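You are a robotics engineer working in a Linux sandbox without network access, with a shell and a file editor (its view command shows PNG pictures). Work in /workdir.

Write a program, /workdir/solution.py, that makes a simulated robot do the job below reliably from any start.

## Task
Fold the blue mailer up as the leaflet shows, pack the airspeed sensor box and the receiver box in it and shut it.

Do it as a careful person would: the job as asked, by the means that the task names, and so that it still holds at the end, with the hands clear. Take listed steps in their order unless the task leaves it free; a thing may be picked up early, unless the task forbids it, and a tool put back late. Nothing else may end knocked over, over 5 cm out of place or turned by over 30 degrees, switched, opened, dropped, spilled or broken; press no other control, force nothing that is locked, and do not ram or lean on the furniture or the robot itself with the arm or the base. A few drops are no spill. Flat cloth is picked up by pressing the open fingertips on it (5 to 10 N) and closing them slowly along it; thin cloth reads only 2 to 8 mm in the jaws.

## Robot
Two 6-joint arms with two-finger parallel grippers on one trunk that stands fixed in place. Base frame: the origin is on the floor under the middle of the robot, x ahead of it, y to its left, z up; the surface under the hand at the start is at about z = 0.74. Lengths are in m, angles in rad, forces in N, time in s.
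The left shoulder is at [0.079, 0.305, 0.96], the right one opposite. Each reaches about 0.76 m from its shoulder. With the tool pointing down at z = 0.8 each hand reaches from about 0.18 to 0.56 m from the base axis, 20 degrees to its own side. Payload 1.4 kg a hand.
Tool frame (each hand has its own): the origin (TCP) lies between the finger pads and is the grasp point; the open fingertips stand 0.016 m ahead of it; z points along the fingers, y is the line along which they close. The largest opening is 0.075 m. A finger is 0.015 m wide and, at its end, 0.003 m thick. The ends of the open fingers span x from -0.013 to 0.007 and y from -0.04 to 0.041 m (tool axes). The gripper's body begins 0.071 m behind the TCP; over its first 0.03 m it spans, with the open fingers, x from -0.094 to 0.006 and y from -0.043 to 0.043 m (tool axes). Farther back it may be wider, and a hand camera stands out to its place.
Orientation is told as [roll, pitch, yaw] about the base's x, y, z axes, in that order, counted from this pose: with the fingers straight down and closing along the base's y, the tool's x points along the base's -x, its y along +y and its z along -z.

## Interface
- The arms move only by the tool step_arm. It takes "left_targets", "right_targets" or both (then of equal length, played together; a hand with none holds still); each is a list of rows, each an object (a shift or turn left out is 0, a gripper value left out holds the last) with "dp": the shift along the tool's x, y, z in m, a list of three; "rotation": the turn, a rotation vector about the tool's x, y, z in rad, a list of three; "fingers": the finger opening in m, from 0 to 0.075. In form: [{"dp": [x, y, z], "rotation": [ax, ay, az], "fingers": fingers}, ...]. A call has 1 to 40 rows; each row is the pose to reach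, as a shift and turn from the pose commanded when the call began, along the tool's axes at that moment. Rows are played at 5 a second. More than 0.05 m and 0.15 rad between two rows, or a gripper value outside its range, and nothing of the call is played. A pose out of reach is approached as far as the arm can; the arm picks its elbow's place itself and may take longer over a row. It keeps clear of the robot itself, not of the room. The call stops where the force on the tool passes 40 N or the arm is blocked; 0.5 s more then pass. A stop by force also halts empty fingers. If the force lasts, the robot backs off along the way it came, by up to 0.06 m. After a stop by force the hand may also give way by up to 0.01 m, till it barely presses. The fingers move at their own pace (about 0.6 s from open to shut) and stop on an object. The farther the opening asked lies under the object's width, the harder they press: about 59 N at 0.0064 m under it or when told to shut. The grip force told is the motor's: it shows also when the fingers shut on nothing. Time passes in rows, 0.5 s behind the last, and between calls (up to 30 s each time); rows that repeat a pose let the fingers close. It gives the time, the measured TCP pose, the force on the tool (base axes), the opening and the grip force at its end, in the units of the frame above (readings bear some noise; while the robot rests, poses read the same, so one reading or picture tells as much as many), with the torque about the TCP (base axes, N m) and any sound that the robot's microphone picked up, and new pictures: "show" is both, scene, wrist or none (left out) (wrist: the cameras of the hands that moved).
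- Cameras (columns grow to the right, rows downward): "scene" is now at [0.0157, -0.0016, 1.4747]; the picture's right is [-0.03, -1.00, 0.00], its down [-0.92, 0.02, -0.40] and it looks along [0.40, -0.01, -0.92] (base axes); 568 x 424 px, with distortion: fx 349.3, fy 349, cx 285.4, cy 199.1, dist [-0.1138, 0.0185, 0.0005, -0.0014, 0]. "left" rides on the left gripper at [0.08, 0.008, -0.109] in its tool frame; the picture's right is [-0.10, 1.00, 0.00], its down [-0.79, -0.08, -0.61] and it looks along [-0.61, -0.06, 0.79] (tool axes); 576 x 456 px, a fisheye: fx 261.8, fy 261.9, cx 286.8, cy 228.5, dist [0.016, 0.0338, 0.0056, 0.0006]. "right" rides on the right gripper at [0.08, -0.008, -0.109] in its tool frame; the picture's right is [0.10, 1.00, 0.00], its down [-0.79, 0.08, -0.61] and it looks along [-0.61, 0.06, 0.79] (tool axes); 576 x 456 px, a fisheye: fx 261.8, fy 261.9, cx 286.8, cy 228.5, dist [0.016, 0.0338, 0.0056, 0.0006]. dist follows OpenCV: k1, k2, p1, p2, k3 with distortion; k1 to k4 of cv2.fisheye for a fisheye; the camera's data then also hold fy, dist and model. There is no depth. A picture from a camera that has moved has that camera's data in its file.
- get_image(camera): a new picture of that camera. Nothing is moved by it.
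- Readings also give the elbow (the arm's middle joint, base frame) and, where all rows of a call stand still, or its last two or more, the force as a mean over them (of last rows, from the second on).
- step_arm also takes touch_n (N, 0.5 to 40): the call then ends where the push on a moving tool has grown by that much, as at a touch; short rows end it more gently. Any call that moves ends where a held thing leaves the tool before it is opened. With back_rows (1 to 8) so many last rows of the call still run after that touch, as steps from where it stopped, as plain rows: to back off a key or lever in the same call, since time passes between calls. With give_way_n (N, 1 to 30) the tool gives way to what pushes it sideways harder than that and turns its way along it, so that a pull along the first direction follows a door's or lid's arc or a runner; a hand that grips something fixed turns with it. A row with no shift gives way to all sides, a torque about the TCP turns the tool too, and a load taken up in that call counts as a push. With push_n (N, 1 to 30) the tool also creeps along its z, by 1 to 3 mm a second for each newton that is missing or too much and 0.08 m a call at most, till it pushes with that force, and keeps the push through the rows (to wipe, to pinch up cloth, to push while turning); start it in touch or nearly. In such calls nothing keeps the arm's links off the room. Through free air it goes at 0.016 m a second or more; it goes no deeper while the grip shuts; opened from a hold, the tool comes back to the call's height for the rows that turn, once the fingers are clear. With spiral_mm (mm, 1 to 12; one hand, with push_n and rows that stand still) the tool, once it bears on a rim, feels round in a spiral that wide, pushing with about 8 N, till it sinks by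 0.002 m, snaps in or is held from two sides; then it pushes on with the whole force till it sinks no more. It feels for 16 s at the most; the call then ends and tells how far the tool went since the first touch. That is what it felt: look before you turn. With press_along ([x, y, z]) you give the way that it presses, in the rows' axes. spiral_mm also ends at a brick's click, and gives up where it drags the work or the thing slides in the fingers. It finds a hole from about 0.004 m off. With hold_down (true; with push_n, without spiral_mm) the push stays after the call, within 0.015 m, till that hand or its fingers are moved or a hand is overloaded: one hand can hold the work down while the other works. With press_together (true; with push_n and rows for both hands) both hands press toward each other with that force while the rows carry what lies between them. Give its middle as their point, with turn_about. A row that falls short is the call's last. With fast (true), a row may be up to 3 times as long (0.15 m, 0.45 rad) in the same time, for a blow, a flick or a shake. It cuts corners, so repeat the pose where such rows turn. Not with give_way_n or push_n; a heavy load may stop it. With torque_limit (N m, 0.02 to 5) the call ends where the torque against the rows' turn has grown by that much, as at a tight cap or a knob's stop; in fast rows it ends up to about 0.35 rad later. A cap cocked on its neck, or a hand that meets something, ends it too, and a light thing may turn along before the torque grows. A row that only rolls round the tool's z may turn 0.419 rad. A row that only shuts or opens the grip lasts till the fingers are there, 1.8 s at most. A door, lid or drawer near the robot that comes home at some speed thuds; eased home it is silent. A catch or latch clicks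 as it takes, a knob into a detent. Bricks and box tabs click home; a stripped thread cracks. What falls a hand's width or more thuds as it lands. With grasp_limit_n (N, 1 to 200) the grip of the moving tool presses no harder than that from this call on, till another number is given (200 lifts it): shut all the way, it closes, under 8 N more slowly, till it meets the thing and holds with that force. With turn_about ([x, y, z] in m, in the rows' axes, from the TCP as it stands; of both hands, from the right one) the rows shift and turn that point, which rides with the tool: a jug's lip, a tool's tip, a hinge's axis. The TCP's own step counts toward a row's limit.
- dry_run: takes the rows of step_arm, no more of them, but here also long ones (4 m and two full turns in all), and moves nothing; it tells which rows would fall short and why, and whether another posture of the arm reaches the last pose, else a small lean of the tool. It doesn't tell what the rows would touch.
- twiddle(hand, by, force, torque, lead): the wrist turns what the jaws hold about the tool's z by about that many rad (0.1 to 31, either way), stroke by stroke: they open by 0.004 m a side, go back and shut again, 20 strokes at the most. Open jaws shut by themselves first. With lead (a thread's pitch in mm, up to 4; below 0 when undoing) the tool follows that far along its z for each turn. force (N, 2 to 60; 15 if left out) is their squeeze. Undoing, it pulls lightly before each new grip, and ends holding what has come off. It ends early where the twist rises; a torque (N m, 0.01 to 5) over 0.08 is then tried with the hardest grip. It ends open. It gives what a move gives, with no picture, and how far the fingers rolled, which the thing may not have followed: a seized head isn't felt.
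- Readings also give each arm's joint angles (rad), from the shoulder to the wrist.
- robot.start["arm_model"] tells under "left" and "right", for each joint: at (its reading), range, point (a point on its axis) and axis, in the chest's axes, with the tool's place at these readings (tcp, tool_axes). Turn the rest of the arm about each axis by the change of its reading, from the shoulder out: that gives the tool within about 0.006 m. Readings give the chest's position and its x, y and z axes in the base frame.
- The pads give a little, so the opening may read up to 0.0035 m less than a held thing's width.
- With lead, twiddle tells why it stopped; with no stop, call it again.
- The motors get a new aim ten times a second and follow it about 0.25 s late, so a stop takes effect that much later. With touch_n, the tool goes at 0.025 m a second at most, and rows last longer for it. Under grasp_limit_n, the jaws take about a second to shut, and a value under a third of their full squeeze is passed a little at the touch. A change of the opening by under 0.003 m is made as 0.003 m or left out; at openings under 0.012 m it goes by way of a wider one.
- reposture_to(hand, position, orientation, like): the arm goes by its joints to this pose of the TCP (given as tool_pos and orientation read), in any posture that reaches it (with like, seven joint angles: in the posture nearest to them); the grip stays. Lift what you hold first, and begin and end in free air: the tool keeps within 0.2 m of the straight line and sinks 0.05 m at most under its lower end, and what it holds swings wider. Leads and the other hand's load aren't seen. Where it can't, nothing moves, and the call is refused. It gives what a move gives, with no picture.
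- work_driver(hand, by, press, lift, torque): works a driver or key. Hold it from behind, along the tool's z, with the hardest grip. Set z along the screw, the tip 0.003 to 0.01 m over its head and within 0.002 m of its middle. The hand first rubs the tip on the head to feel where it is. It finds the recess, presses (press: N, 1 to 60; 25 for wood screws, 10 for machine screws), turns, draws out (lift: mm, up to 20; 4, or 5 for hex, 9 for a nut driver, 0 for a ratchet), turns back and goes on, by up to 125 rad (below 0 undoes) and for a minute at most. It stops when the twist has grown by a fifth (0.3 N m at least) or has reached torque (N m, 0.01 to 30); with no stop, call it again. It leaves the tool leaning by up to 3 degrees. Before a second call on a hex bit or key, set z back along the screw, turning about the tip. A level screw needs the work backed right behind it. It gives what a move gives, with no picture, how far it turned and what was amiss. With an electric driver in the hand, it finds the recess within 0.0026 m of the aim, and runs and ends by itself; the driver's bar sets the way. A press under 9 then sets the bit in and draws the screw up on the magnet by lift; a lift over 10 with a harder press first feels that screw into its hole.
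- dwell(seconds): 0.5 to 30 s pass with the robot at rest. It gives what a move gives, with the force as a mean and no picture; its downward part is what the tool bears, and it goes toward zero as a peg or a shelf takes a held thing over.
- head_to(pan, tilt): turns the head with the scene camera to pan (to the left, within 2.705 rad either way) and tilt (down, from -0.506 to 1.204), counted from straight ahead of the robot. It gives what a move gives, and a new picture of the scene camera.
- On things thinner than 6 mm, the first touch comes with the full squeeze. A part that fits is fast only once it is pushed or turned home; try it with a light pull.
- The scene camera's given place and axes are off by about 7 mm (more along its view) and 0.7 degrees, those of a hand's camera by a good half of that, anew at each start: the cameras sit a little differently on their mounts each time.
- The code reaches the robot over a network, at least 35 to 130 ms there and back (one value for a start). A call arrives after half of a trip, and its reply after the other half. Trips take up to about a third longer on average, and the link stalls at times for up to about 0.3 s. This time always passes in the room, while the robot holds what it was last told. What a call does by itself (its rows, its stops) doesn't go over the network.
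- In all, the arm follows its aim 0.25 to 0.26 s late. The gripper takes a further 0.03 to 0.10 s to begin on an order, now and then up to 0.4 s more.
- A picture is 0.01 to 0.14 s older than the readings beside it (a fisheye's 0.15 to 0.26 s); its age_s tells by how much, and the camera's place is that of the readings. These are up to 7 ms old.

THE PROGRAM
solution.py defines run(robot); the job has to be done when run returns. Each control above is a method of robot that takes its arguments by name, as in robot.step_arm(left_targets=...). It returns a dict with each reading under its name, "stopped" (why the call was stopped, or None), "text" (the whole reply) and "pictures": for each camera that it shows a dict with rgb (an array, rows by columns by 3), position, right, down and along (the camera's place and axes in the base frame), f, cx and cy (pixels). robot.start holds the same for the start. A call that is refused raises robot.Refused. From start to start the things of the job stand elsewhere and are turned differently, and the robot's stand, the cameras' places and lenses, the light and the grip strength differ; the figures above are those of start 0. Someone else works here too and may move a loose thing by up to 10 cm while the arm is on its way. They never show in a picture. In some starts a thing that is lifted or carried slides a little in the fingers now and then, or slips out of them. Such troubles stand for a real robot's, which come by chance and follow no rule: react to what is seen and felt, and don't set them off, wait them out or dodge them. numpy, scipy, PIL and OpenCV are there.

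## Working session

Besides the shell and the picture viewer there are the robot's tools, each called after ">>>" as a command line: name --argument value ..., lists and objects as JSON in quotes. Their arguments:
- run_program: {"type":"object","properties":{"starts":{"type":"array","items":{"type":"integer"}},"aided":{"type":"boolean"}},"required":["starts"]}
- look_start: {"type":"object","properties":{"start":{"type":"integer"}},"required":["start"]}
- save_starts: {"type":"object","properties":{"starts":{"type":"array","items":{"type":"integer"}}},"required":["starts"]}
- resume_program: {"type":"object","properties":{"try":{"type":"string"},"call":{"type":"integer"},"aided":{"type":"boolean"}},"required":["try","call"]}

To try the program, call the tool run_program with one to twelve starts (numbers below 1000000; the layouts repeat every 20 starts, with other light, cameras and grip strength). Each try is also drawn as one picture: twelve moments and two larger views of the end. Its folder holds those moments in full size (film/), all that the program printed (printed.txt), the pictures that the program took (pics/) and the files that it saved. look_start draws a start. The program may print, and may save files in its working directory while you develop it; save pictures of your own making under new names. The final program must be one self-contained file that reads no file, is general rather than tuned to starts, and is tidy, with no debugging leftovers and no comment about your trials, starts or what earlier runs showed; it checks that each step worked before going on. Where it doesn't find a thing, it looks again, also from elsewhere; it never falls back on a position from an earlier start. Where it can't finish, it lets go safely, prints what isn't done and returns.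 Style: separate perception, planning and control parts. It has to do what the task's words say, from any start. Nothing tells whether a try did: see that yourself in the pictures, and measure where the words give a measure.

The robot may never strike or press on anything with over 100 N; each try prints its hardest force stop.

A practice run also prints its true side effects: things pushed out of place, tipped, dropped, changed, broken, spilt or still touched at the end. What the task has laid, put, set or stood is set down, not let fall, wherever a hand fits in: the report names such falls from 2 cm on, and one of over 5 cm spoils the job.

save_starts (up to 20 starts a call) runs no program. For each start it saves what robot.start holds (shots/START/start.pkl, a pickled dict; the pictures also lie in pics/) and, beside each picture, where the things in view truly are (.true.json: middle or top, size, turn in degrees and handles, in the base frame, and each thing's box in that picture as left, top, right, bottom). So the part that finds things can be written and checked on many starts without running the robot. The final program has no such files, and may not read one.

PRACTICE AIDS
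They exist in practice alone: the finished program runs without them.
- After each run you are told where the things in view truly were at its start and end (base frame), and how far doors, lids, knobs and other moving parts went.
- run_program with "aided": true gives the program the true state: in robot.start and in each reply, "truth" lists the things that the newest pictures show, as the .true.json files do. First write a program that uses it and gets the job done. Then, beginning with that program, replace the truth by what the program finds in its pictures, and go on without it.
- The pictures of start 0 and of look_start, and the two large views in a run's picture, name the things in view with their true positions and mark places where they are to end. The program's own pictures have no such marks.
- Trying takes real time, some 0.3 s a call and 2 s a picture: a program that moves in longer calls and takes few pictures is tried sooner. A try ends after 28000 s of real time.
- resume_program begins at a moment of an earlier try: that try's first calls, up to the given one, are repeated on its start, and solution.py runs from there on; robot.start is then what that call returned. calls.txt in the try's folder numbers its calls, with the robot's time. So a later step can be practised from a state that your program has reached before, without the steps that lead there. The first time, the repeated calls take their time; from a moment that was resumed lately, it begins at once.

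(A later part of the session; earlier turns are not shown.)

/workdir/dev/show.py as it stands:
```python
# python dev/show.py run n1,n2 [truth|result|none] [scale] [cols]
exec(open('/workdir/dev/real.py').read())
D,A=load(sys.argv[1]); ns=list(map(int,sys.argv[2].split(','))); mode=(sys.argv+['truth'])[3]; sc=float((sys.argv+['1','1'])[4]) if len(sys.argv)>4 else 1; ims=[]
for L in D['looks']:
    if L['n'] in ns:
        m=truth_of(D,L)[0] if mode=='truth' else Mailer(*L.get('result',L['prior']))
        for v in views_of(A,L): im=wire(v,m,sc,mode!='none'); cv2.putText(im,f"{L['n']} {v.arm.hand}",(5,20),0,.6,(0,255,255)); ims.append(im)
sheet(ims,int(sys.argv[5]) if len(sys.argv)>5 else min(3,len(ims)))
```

View /workdir/runs/108_start45/film.png

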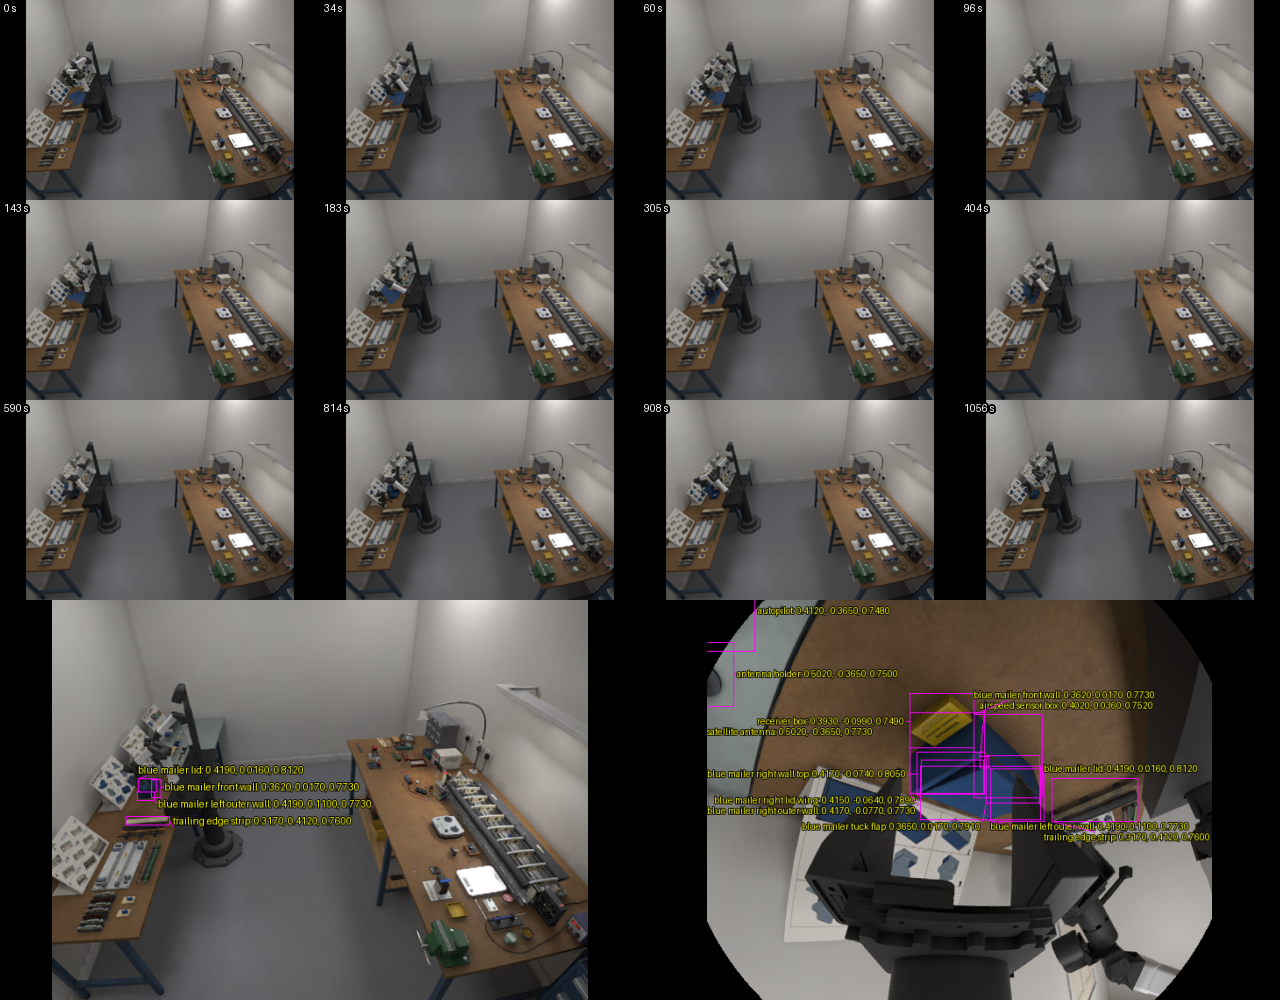

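```bash
cd /workdir && ls runs/108_start45/ runs/108_start45/pics | head -30; sed -n 385,400p runs/108_start45/calls.txt | cut -c1-200; cat dev/tr.py; cat src/p4_arms.py
```

```text
runs/108_start45/:
calls.txt
dev.pkl
film
film.png
pics
printed.txt
solution.py

runs/108_start45/pics:
000_left.json
000_left.png
000_right.json
000_right.png
000_scene.json
000_scene.png
002_left.json
002_left.png
003_right.json
003_right.png
006_left.json
006_left.png
007_right.json
007_right.png
009_left.json
009_left.png
010_right.json
010_right.png
013_left.json
013_left.png
385 848.0 s step_arm
386 848.2 s get_image
387 850.9 s step_arm
388 851.0 s get_image
389 854.3 s step_arm
390 858.8 s step_arm
391 858.9 s get_image
392 862.4 s step_arm
393 864.6 s step_arm
394 865.9 s step_arm
395 867.7 s step_arm
396 867.8 s get_image
397 869.1 s step_arm
398 872.0 s step_arm
399 875.0 s step_arm
400 875.1 s get_image
# python dev/tr.py 078_start0 [from] [to]
import pickle,sys,numpy as np,glob
np.set_printoptions(precision=0,suppress=True,linewidth=220,formatter={'float':lambda x:f'{x:.0f}'})
D=pickle.load(open(glob.glob(f'/workdir/runs/{sys.argv[1]}')[0]+'/dev.pkl','rb')); a=int(sys.argv[2]) if len(sys.argv)>2 else 0; b=int(sys.argv[3]) if len(sys.argv)>3 else 9999
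def ab(n): return {'front':'F','back':'B','lid':'L','tuck':'T'}.get(n) or n[0]+{'outer':'O','top':'P','inner':'I','back ear':'BE','front ear':'FE','wing':'W'}[n.split(' ',1)[1]]
K={};P=None;st=''
for t in D['trace']:
    ch={k:v for k,v in t['ang'].items() if abs(v-K.get(k,0))>=1}; K.update(ch); mv=t['place'] is not None and (P is None or np.abs(t['place']-P).max()>.8)
    if mv: P=t['place']
    if a<=t['n']<=b:
        if t['step']!=st: st=t['step']; print('--',st)
        print(t['n'],f"t{t['time']:.0f}",' '.join(f"{h[0]}{v[0]} m{v[1]}"+(f" f{v[2]}" if np.abs(v[2]).max()>.5 else '')+(f" F{v[5]}" if len(v)>5 and np.abs(v[5]-v[2]).max()>1.5 else '')+f" w{v[3]:.0f}"+(f" g{v[4]:.0f}" if np.isscalar(v[4]) and v[3]>1 and v[4]>1.5 else '') for h,v in t['hands'].items()),'|',f'({P[0]:.0f} {P[1]:.0f} {P[2]:.1f})' if mv else '',f"tilt{t['tilt']:.0f}" if t['tilt'] else '',' '.join(f'{ab(k)}={v:.0f}' for k,v in ch.items()))
# ----------------------------------------------------------------------------------------
# Control
# ----------------------------------------------------------------------------------------

DRIVEN_JOINTS = [0, 1, 3, 4, 5, 6]
JOINT_STIFFNESS = vec(80, 80, 80, 12, 12, 10) * 1000 * np.pi / 180   # N mm per degree
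JOINT_LAG = vec(0.12, 0.25, 0.25, 0.2, 0.18, 0.16)                   # by which friction holds a joint back
MOST_LEAD = 140.0, 23.5                                              # of command over tool, lest it count as blocked
READY_JOINTS = vec(15, 25, 100, 35, 80, 0)
ZEROED_JOINTS = vec(0, 53, 134, -6, 75, 1)                           # where the tool's read position is best
FINGER_END = 16.0
CAMERA = vec(80, 0, -109)
TRUNK_X = 200.0                                                      # a camera nearer than this may meet the trunk


class Chain:
    """Kinematics of one arm in the table frame."""

    def __init__(self, start, hand):
        model = start["arm_model"][hand]
        chest = frame(nearest_turn(np.transpose(start["chest axes"])),
                      1000 * np.array(start["chest position"]) - TABLE_HEIGHT * Z)
        self.reference = np.degrees(model["at"])[DRIVEN_JOINTS]
        self.points = apply(chest, 1000 * np.array(model["point"])[DRIVEN_JOINTS])
        axes = np.array(model["axis"])[DRIVEN_JOINTS] @ chest[:3, :3].T
        self.axes = axes / norm(axes, axis=1, keepdims=True)
        self.tool = chest @ frame(nearest_turn(np.transpose(model["tool_axes"])),
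                                  1000 * np.array(model["tcp"]))
        self.low, self.high = np.degrees(model["range"])[DRIVEN_JOINTS].T

    def corrected(self, offsets, shift):
        """The chain that gives the true tool frame from joint readings with these offsets."""
        drift = self.forward(ZEROED_JOINTS + offsets)[0] - self.forward(ZEROED_JOINTS)[0]
        move, chain = frame(origin=shift - drift[:3, 3]), copy(self)
        chain.reference, chain.points, chain.tool = self.reference - offsets, apply(move, self.points), move @ self.tool
        return chain

    def forward(self, joints):
        """The tool frame, and a point and the direction of each joint axis."""
        link, points, axes = np.eye(4), [], []
        for point, axis, angle in zip(self.points, self.axes, joints - self.reference):
            points.append(apply(link, point))
            axes.append(link[:3, :3] @ axis)
            link = link @ hinge_frame(point, axis, angle)
        return link @ self.tool, np.array(points), np.array(axes)

    def inverse(self, tool, joints, at=(0, 0, 0), margin=0.0):
        """Joints for a tool frame. Near a joint limit the tool leans so that its point `at` stays.

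        Also returns how far that point misses and by how much the tool leans.
        """
        low, high = self.low + margin, self.high - margin
        low[2] += 4 * max(margin, 0)    # a nearly straight elbow is erratic
        goal, weight = apply(tool, at), vec(1, 1, 1, 0.35, 0.35, 0.35)
        for _ in range(60):
            now, points, axes = self.forward(joints)
            point = apply(now, at)
            error = np.r_[goal - point, turn_vector(tool[:3, :3] @ now[:3, :3].T)]
            jacobian = np.vstack([np.radians(np.cross(axes, point - points)).T, axes.T])
            free = np.ones(6, bool)
            while True:
                moving = jacobian * weight[:, None] * free
                step = np.linalg.solve(moving.T @ moving + 1e-5 * np.eye(6), moving.T @ (error * weight))
                stuck = ((joints <= low) & (step < 0)) | ((joints >= high) & (step > 0))
                if not stuck.any():
                    break
                free &= ~stuck
            step *= 15 / max(np.abs(step).max(), 15)
            before, joints = joints, np.clip(joints + step, low, high)
            if np.abs(joints - before).max() < 1e-3:
                break
        return joints, norm(error[:3]), norm(error[3:])


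@dataclass
class Aim:
    """The tool's point `at` is to be at `point` and to exert `force` there."""
    point: np.ndarray
    attitude: np.ndarray
    opening: float = 0.0
    force: np.ndarray = field(default_factory=lambda: np.zeros(3))
    at: np.ndarray = field(default_factory=lambda: FINGER_END * Z)

    @property
    def tool(self):
        return frame(self.attitude, self.point - self.attitude @ self.at)

    def moved(self, transform):
        rotation = transform[:3, :3]
        return Aim(apply(transform, self.point), rotation @ self.attitude, self.opening,
                   rotation @ self.force, self.at)

    def for_hand(self, hand):
        flip = vec(1, SIGN[hand], 1)
        return Aim(self.point * flip, self.attitude * flip * flip[:, None], self.opening,
                   self.force * flip, self.at * flip)

    def pushing(self, *force):
        return replace(self, force=vec(*force))

    def opened(self, opening):
        return replace(self, opening=opening)

    def shifted(self, *shift):
        """The same pose elsewhere, in free air."""
        return replace(self, point=self.point + shift, force=np.zeros(3))

    def landing(self):
        """Aims that come down gently on this one."""
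        return [self.shifted(0, 0, height) for height in (20, 9, 5, 1)] + [self]

    def backed(self, distance):
        return self.shifted(*(-distance * self.attitude[:, 2]))

    def steps_to(self, goal, stride):
        """Evenly spaced aims from here to the goal."""
        start = apply(self.tool, goal.at)
        swing = turn_vector(self.attitude.T @ goal.attitude)
        count = 1 + int(max(norm(goal.point - start) / stride, norm(swing) / max(0.21 * stride, 2),
                            norm((goal.tool - self.tool)[:3, 3]) / 35, norm(goal.force - self.force) / 3))
        return [Aim(start + t * (goal.point - start), self.attitude @ turn(t * swing),
                    self.opening + t * (goal.opening - self.opening),
                    self.force + t * (goal.force - self.force), goal.at)
                for t in np.arange(1, count + 1) / count]


def attitude(yaw=0, roll=0, pitch=0):
    """Yaw swings the camera from the robot's side outward, roll leans the hand outward
    (at yaw 90 away from the robot) and pitch lowers the camera."""
    return turn(-yaw * Z) @ turn(-roll * X) @ turn(-pitch * Y) @ FINGERS_DOWN


def aim(x, y, z, yaw=0, roll=0, pitch=0, opening=0.0):
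    return Aim(vec(x, y, z), attitude(yaw, roll, pitch), opening)


@dataclass
class Row:
    """An aim, the joints for it and the way they last turned, and the frame to command."""
    aim: Aim
    joints: np.ndarray
    heading: np.ndarray
    command: np.ndarray

    def split_to(self, row):
        """The next row, with more before it if it is too far for one."""
        step = inv(self.command) @ row.command
        shift, swing = step[:3, 3], turn_vector(step[:3, :3])
        count = 1 + int(max(norm(shift) / 48, norm(swing) / 8.4))
        return [replace(row, command=self.command @ frame(turn(t * swing), t * shift))
                for t in np.arange(1, count + 1) / count]


class Arm:
    """What is known of one arm: its last command, its readings and their errors."""

    def __init__(self, start, hand):
        self.hand, self.read_chain = hand, Chain(start, hand)
        self.mount = np.zeros(6)          # shift and turn of the camera on its mount
        self.sag = 0.0                    # how much lower the fingers are felt to be than the camera tells
        self.calibrate(np.zeros(12))
        self.note(start)
        self.anchor(self.opening)
        self.adrift = False               # whether the robot's command may differ from the last row

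    def calibrate(self, errors):
        """Errors: of the six joint readings, of the arm's place and of the camera's turn about the fingertips."""
        self.errors = errors.copy()
        self.chain = self.read_chain.corrected(errors[:6], errors[6:9] - self.sag * Z)

    def note(self, reply):
        hand = self.hand
        self.reading = frame(Rotation.from_euler("xyz", reply[hand + "_orientation"]).as_matrix() @ FINGERS_DOWN,
                             1000 * np.array(reply[hand + "_tool_pos"]) - TABLE_HEIGHT * Z)
        rough = np.degrees(reply[hand + "_joint angles"])[DRIVEN_JOINTS]
        self.joints = self.read_chain.inverse(self.reading, rough, margin=-3)[0]
        self.opening = 1000 * reply[hand + "_gripper_width"]

    def anchor(self, opening):
        """Takes the place where the arm is for the one that it was told."""
        tool = self.tool
        here = Aim(apply(tool, FINGER_END * Z), tool[:3, :3], opening)
        self.last, self.adrift = Row(here, self.joints, np.zeros(6), self.reading), True

    def skip_to(self, goal):
        """Takes an aim for the last one, for the robot to find its own way there."""
        joints = self.chain.inverse(goal.tool, READY_JOINTS, goal.at, margin=6)[0]
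        self.last, self.adrift = Row(goal, joints, np.zeros(6), self.read_chain.forward(joints)[0]), True

    def restate(self):
        """Brings the last aim in line with a new calibration."""
        tool = self.chain.forward(self.last.joints)[0]
        self.last.aim = replace(self.aim, point=apply(tool, self.aim.at), attitude=tool[:3, :3])

    @property
    def tool(self):
        return self.chain.forward(self.joints)[0]

    @property
    def aim(self):
        return self.last.aim

    @property
    def miss(self):
        return apply(self.tool, self.aim.at) - self.aim.point

    @property
    def softness(self):
        """By how many mm the aimed point gives way to each N."""
        tool, points, axes = self.chain.forward(self.joints)
        levers = np.cross(axes, apply(tool, self.aim.at) - points)
        return levers.T * np.radians(1 / JOINT_STIFFNESS) @ levers + 0.8 * np.eye(3)

    def reaches(self, goal, lean=3):
        _, miss, leaning = self.chain.inverse(goal.tool, READY_JOINTS, goal.at, margin=6)
        return miss < 2 and leaning < lean and apply(goal.tool, CAMERA)[0] > TRUNK_X

    def plan(self, aims, stride):
        """Rows that take the soft joints through the aims, against their friction and the forces."""
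        rows = [self.last]
        for goal in aims:
            for step in rows[-1].aim.steps_to(goal, stride):
                joints, miss, lean = self.chain.inverse(step.tool, rows[-1].joints, step.at, margin=6)
                if miss > 5 or lean > 25:
                    raise Trouble(f"a place is out of the {self.hand} arm's reach")
                tool, points, axes = self.chain.forward(joints)
                torque = np.cross(axes, apply(tool, step.at) - points) @ step.force
                heading = np.clip(rows[-1].heading + 2 * (joints - rows[-1].joints), -1, 1)
                lead = torque / JOINT_STIFFNESS
                lead /= max(1, norm(np.radians(lead) @ np.cross(axes, tool[:3, 3] - points)) / MOST_LEAD[0],
                            norm(lead @ axes) / MOST_LEAD[1])
                told = np.clip(joints + lead + heading * JOINT_LAG, self.chain.low + 1, self.chain.high - 1)
                rows += rows[-1].split_to(Row(step, joints, heading, self.read_chain.forward(told)[0]))
        return rows[1:]


class Arms:
    """Plays aims, given in the table frame, on both arms."""

    def __init__(self, robot):
        self.robot = robot
        self.arm = {hand: Arm(robot.start, hand) for hand in HANDS}
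        self.clicks = 0

    def __getitem__(self, hand):
        return self.arm[hand]

    def call(self, control, **options):
        try:
            reply = getattr(self.robot, control)(**options)
        except self.robot.Refused as refusal:
            raise Trouble(f"refused: {refusal}") from refusal
        if control != "get_image":
            for arm in self.arm.values():
                arm.note(reply)
        self.clicks += sum(line.count("click") for line in reply["text"].splitlines() if "heard" in line)
        return reply

    def picture(self, hand):
        return self.call("get_image", camera=hand)["pictures"][hand]

    def wait(self, seconds):
        self.call("dwell", seconds=seconds)

    def play(self, paths, stride=30, rest=1, holding=False, **options):
        """Moves each named hand through its aims and rests for some rows.

        Unless the hand is `holding` something, it goes on when a thing leaves its fingers.
        """
        plans = {hand: self[hand].plan(aims, stride) for hand, aims in paths.items()}
        count = max(map(len, plans.values())) + rest
        plans = {hand: plan + plan[-1:] * (count - len(plan)) for hand, plan in plans.items()}
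        while count:
            reply = self.send({hand: plan[:40] for hand, plan in plans.items()}, **options)
            done, stop = min(count, 40), reply["stopped"] or ("out of reach" in reply["text"] and "a row fell short")
            if stop:
                moving = list(plans)
                if reply["stopped"]:    # a stop takes the command off the resting hand, too
                    plans = {hand: plans.get(hand, [self[hand].last] * count) for hand in HANDS}
                for hand in plans:
                    self[hand].anchor(self[hand].opening if hand in moving and not holding else self[hand].aim.opening)
                if holding or "held thing" not in stop:
                    raise Trouble(stop)
                done = min(int(re.search(r"row (\d+)", stop).group(1)), done) - 1
                ways = {hand: self[hand].last.split_to(plan[done]) for hand, plan in plans.items()}
                longest = max(map(len, ways.values()))
                plans = {hand: way + way[-1:] * (longest - len(way)) + plans[hand][done + 1:]
                         for hand, way in ways.items()}
            else:
                plans = {hand: plan[done:] for hand, plan in plans.items()}
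            count = max(map(len, plans.values()))

    def track(self, hand, aims, limit, mask=np.eye(3), **options):
        """Goes from aim to aim, adding up to `limit` to their force as the hand is found to lag."""
        arm, extra = self[hand], np.zeros(3)
        for goal, part in zip(aims, np.broadcast_to(mask, (len(aims), 3, 3))):
            self.play({hand: [replace(goal, force=goal.force + part @ extra)]}, rest=0, **options)
            extra = part @ extra - 0.7 * np.linalg.pinv(part @ arm.softness @ part, 1e-3) @ arm.miss
            extra *= limit / max(norm(extra), limit)

    def send(self, plans, **options):
        for hand, plan in plans.items():
            origin = inv(self[hand].last.command)
            steps = [(origin @ row.command, row.aim.opening) for row in plan]
            options[hand + "_targets"] = [
                dict(dp=(step[:3, 3] / 1000).tolist(), rotation=np.radians(turn_vector(step[:3, :3])).tolist(),
                     fingers=float(np.clip(opening, 0, 75)) / 1000) for step, opening in steps]
        reply = self.call("step_arm", show="none", **options)
        for hand, plan in plans.items():
            self[hand].last = plan[-1]
        return reply

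    def resync(self, hand):
        """Tells the arm its last command outright; rows are relative and lose it at a stop."""
        command = self[hand].last.command
        self.call("reposture_to", hand=hand, position=((command[:3, 3] + TABLE_HEIGHT * Z) / 1000).tolist(),
                  orientation=Rotation.from_matrix(command[:3, :3] @ FINGERS_DOWN).as_euler("xyz").tolist(),
                  like=np.insert(np.radians(self[hand].last.joints), 2, 0).tolist())
        self[hand].adrift = False
```

```bash
cd /workdir && python dev/show.py 108_start45 369,391,396,374 truth 1 2; grep -n "GRASP_PITCH\s*=" -r src
```

```text
(no output)
```

View /workdir/tmp/a.png

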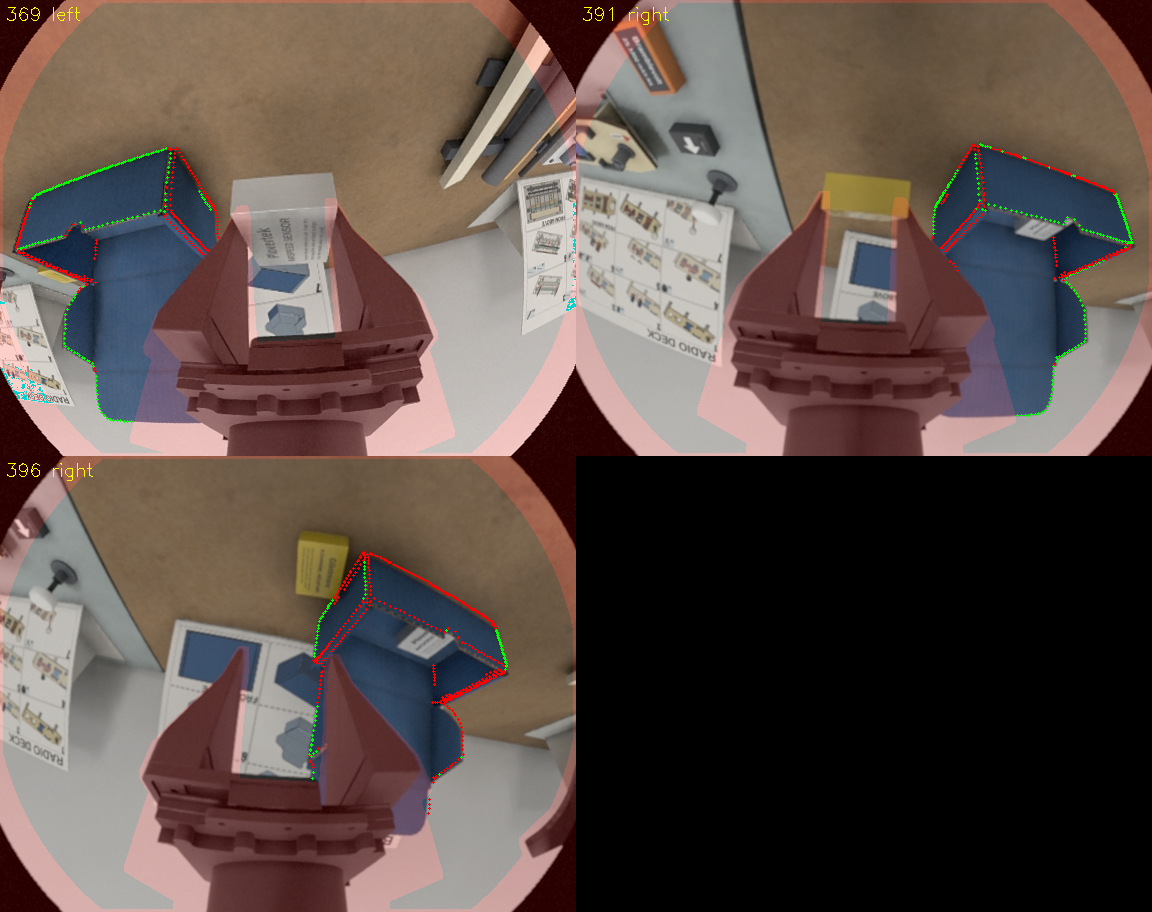

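```bash
cd /workdir && grep -n "GRASP_PITCH\|GRASP_HEIGHT" src/*.py | head; sed -n 1,130p src/p5_plans.py; cat dev/mock4.py | head -60
```

```text
src/p5_plans.py:6:GRASP_PITCH, GRASP_HEIGHT = 27.0, 5.0
src/p5_plans.py:46:    return aim(-9, 0, height, 0, 0, GRASP_PITCH).moved(flat_frame(*place[:2], -SIGN[hand] * yaw))
src/p5_plans.py:57:    jaws = grasp(hand, item.place, GRASP_HEIGHT)
src/p5_plans.py:313:    return aim(min(x, 130), 250, 95, 0, 0, GRASP_PITCH)
src/p5_plans.py:318:    jaws = aim(-7, 27, CARD + GRASP_HEIGHT + 2, 0, -7, GRASP_PITCH)
src/p6_job.py:58:                self.arms.play({hand: arm.aim.shifted(0, 0, GRASP_HEIGHT + CARD - arm.aim.point[2]).landing()}, stride=15)
src/p6_job.py:194:        jaws = grasp(hand, item.place, GRASP_HEIGHT).opened(item.size[1] + 20)
src/p6_job.py:286:        jaws = grasp(hand, spot, GRASP_HEIGHT)

# ----------------------------------------------------------------------------------------
# Planning: the use of the table
# ----------------------------------------------------------------------------------------

GRASP_PITCH, GRASP_HEIGHT = 27.0, 5.0
WORK_X, WING_YAW, GRIP_X = 409.0, 5.0, 188.0


def choose_places(clear):
    """Where the blank is to lie while its wing is picked up, and where it is to be folded."""
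    x, y = TABLE.cells[:, 0, 0], TABLE.cells[0, :, 1]
    lane = y[largest_patch(clear[(x > 340) & (x < 470)].mean(0, keepdims=True) > 0.75)[0]]
    middle = min(lane.max() - 328, max(lane.min() + 290, 0))
    depth = x[clear[:, np.abs(y - middle - 20) < 90].mean(1) > 0.8]
    ahead = min(max(depth.min() + 40, 268), depth.max() - 296)
    return vec(np.clip(ahead, 250, 290), middle, WING_YAW), vec(WORK_X, middle, 0)


def drag_zone(start, goal):
    """The cells that the flat blank passes over."""
    return TABLE.cover([face for t in np.linspace(-0.05, 1.15, 13)
                        for face in Mailer(start + t * (goal - start)).faces()], 10)


def flat_zone(place):
    """The cells that the flat blank and the hand at its wing need."""
    return TABLE.cover([apply(flat_frame(*place), block(*bounds, 0, 0))
                        for bounds in ((-130, 298, -152, 152), (140, 250, 0, 215), (-70, 70, -238, 238))])


def work_zone(place):
    """The cells that the mailer and the hands low beside it need while it is folded."""
    return TABLE.cover([apply(flat_frame(*place), block(*bounds, 0, 0))
                        for bounds in ((-150, 90, -238, 238), (-70, 60, -310, 310))])


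def fetch_zone(place):
    """The cells where the hand that fetches a box would have little room beside the folded mailer."""
    return TABLE.cover([apply(flat_frame(*place), block(-300, 400, -205, 205, 0, 0))])


def grasp(hand, place, height):
    """The aim, in the table frame, that takes a box across its long sides."""
    yaw = (-SIGN[hand] * place[2] + 88) % 180 - 88
    return aim(-9, 0, height, 0, 0, GRASP_PITCH).moved(flat_frame(*place[:2], -SIGN[hand] * yaw))


def grasped_place(jaws):
    """The place of the box that is held at such an aim."""
    along = -jaws.attitude[:2, 0] / norm(jaws.attitude[:2, 0])
    return np.r_[jaws.point[:2] + 9 * along, np.degrees(np.arctan2(along[1], along[0]))]


def room_to_grasp(hand, item, place):
    """How far the hand that takes a box stays from the side of a folded mailer at that place."""
    jaws = grasp(hand, item.place, GRASP_HEIGHT)
    x, y, _ = apply(inv(flat_frame(*place)) @ jaws.tool, np.vstack([*hand_parts(75), CAMERA_BODY])).T
    return min(SIGN[hand] * y[x > -WALL_X - 20], default=np.inf) - SIDE_Y


def choose_hand(arms, place, lean=12):
    """The nearer of the hands that can take a box there, or None."""
    hands = HANDS if place[1] > 0 else HANDS[::-1]
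    return next((hand for hand in hands if arms[hand].reaches(grasp(hand, place, 3), lean)), None)


def choose_spot(arms, item, clear, zone):
    """The nearest place on the clear table and out of the zone that a box can be set down at."""
    hand, spots = choose_hand(arms, item.place), []
    for yaw in (0, -90 * SIGN.get(hand, 0)):
        def fitting(cells, margins):
            size = np.int32((item.size[:2] + margins) / TABLE.STEP) | 1
            return cv2.erode(cells.astype(np.uint8), np.ones(size[::-1] if yaw else size, np.uint8)) > 0

        spots += [(norm(cell - item.place[:2]) + abs(yaw) / 3, *cell, yaw)
                  for cell in TABLE.cells[fitting(clear, (24, 36)) & fitting(~zone, (6, 6))]]
    for _, *spot in sorted(spots)[::5]:
        if hand and spot[0] > 230 and arms[hand].reaches(grasp(hand, spot, 3)):
            return np.array(spot)
    return None


# ----------------------------------------------------------------------------------------
# Planning: motions of the left hand in the mailer frame
# ----------------------------------------------------------------------------------------

SURVEY = [aim(*pose, opening=75) for pose in (
    (330, 170, 220, 0, 10, 15), (400, 190, 200, 45, 0, 25), (430, 150, 160, 90, 0, 25),
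    (350, 115, 110, 90, -20, 30), (380, 130, 90, 20, 30, 10), (430, 140, 100, 10, 55, 10),
    (370, 130, 80, -15, 55, 10), (390, 110, 100, 0, 0, 27), (430, 220, 130, 0, 15, 0),
    (300, 230, 170, 20, 20, 25))]
LOOKOUT = aim(-70, 165, 140, 45, 10, 25, opening=75)
SIDE_LOOKOUT = aim(52, 190, 142, 0, 45, -2, opening=75)
BESIDE_EARS = aim(0, 190, 100, 20, 42, 10)
OTHER_LOOKOUTS = [aim(*pose, opening=75) for pose in (
    (-75, 110, 165, 15, 0, 15), (-20, 270, 170, 20, 10, 15), (70, 280, 150, 0, 10, 20), (-60, 250, 190, 60, 10, 25))]

# Where one hand presses the mailer down while the other works.
HOLD_LID = aim(170, 50, CARD, 90, -12, 25).pushing(0, 0, -18)
HOLD_FLAT_FLOOR = aim(0, 50, CARD, 90, -8, 33).pushing(0, 0, -14)
HOLD_FRONT_WALL = aim(-84, 45, CARD, 90, -14, 25).pushing(0, 0, -14)
HOLD_SIDE_FLAP = aim(0, 185, CARD, 0, 15, 0).pushing(0, 0, -14)
HOLD_FLOOR_BACK = aim(18, 36, CARD, 90, -10, 34).pushing(0, 0, -24)
HOLD_FLOOR = aim(5, 46, CARD, 90, -10, 23).pushing(0, 0, -22)
OVER_FLOOR = aim(5, 42, 25, 90, -10, 34)
HOLD_FLOOR_FRONT = aim(-10, 35, CARD, 90, -8, 12).pushing(0, 0, -20)
HOLD_FRONT_EDGE = replace(aim(-WALL_X, 45, WALL_HEIGHT + CARD / 2, 0, 52, 16), at=vec(-2, 0, FINGER_END)).pushing(1.5, 0, -11.5)


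def crease_force(angle, length, lever):
    """The push on a panel that holds its crease at that angle."""
    return 0.75 * length * np.radians(min(angle, 11 + 0.445 * (angle - 11))) / lever


def on_panel(name, angles, point, push, lean, at, opening=0.0):
    """An aim at a point of the flat blank, folded by the angles, pushing the way that its panel folds."""
    placed = panel_frames(angles)[name]
    return Aim(apply(placed, point), attitude(*lean), opening, push * placed[:3, 2], vec(*at))


def dragging(start, goal, flat):
    """Aims in the table frame that press a fingertip on the mailer and take it from place to place."""
    count = 1 + int(max(abs(goal - start) / [25, 25, 10]))
    spot = (95, 75, CARD) if flat else (0, 180, CARD)
    points = [apply(flat_frame(*place), spot) for place in np.linspace(start, goal, count + 1)]
    way = (points[-1] - points[-2]) / (norm(points[-1] - points[-2]) + 0.5)
    points.append(points[-1] + (8 + 0.08 * norm(points[-1] - points[0])) * way)
    return [Aim(point, attitude(0, 12, np.interp(point[0], [320, 560], [0, 25])), force=4.8 * way - 6 * Z)
            for point in points]
# python dev/mock3.py y0 [x0]: plays all steps after the survey on ideal arms; reports reach, chest and hand gaps
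import sys; sys.path.insert(0,'/workdir/dev')
import geo,numpy as np
exec(open('/workdir/dev/real.py').read())
def M(T): T=T.copy(); T[:3,3]=T[:3,3]/1000+[0,0,.74]; return T
st=pickle.load(open('/workdir/shots/9/start.pkl','rb'))
CUR=['']
class R:
    start=st; Refused=RuntimeError
def mock(y0,x0=None,steps=None):
    job=Job(R()); A=job.arms; W={}
    def play(paths,stride=30,rest=1,holding=False,**k):
        plans={h:A[h].plan(a,stride) for h,a in paths.items()}; n=max(map(len,plans.values())); W['t']=W.get('t',0)+.2*(n+rest)+.6
        for i in range(n-1,-1,-1):
            rows=[plans[h][min(i,len(plans[h])-1)] if h in plans else A[h].last for h in HANDS]; T=[A[h].chain.forward(r.joints)[0] for h,r in zip(HANDS,rows)]
            for h,r,t in zip(HANDS,rows,T):
                if h in plans:
                    W['lean']=max(W.get('lean',(0,)),(round(norm(turn_vector(t[:3,:3].T@r.aim.attitude))),h[0]))
                    if t[0,3]<330: W['chest']=min(W.get('chest',(99,)),(geo.chest(M(t),r.aim.opening/1000),h[0]))
            for key,U in (('gap',T),('cgap',[r.command for r in rows])):
                if norm(U[0][:3,3]-U[1][:3,3])<260: W[key]=min(W.get(key,(99,)),geo.handgap(M(U[0]),rows[0].aim.opening/1000,M(U[1]),rows[1].aim.opening/1000),geo.handgap(M(U[1]),rows[1].aim.opening/1000,M(U[0]),rows[0].aim.opening/1000))
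        if os.environ.get('V') and CUR[0]==os.environ['V']: print('   ',{h:np.round(apply(inv(job.mailer.pose),p[-1].aim.point)).tolist() for h,p in plans.items()},W.pop('gap',None),W.pop('cgap',None))
        for h,p in plans.items():
            A[h].last=p[-1]; A[h].joints=p[-1].joints; A[h].opening=max(p[-1].aim.opening,W.get('w',2.2))
    A.play=play; A.wait=lambda s:W.update(t=W['t']+s)
    def look(*a,**k): job.doubts={}; return 0
    job.look=look; job.views=lambda *a:[]; job.sight=lambda *a:0; job.sight_packed=lambda i,v:vars(i).update(packed=True); globals()['has_left']=lambda *a:False; job.better_spot=lambda i:None; L=job.latch_side; job.latch_side=lambda h:L(h) or True
    job.flat_place=vec(268,y0,5); job.work_place=vec(x0 or WORK_X,y0,0); job.mailer=Mailer(job.flat_place); job.withdraw(*HANDS)
    job.items[0].place=vec(545,y0+215,0); job.items[1].place=vec(510,y0-200,90); total=0
    for i in range(40):
        if steps: f,*a=steps(job,i) or [None]
        else: f,*a=next(job.open_steps(),[None])
        if not f: break
        W.clear(); e=''; CUR[0]=f.__name__
        if f.__name__=='pack': W['w']=a[0].size[1]
        try: f(*a); job.take_stock()
        except Trouble as t: print(y0,f.__name__,a,t); break
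        total+=W.pop('t',0); W.pop('w',0)
        o={k:v for k,v in W.items() if (k=='lean' and v[0]>2) or (k=='chest' and v[0]<10) or ('gap' in k and v[0]<35)}
        if o or e: print(y0,i,f.__name__,a if f.__name__!='pack' else '',o,e)
    print('time',round(total))
if len(sys.argv)>1:
  for y in sys.argv[1].split(','): mock(float(y),float(sys.argv[2]) if len(sys.argv)>2 else None)
```

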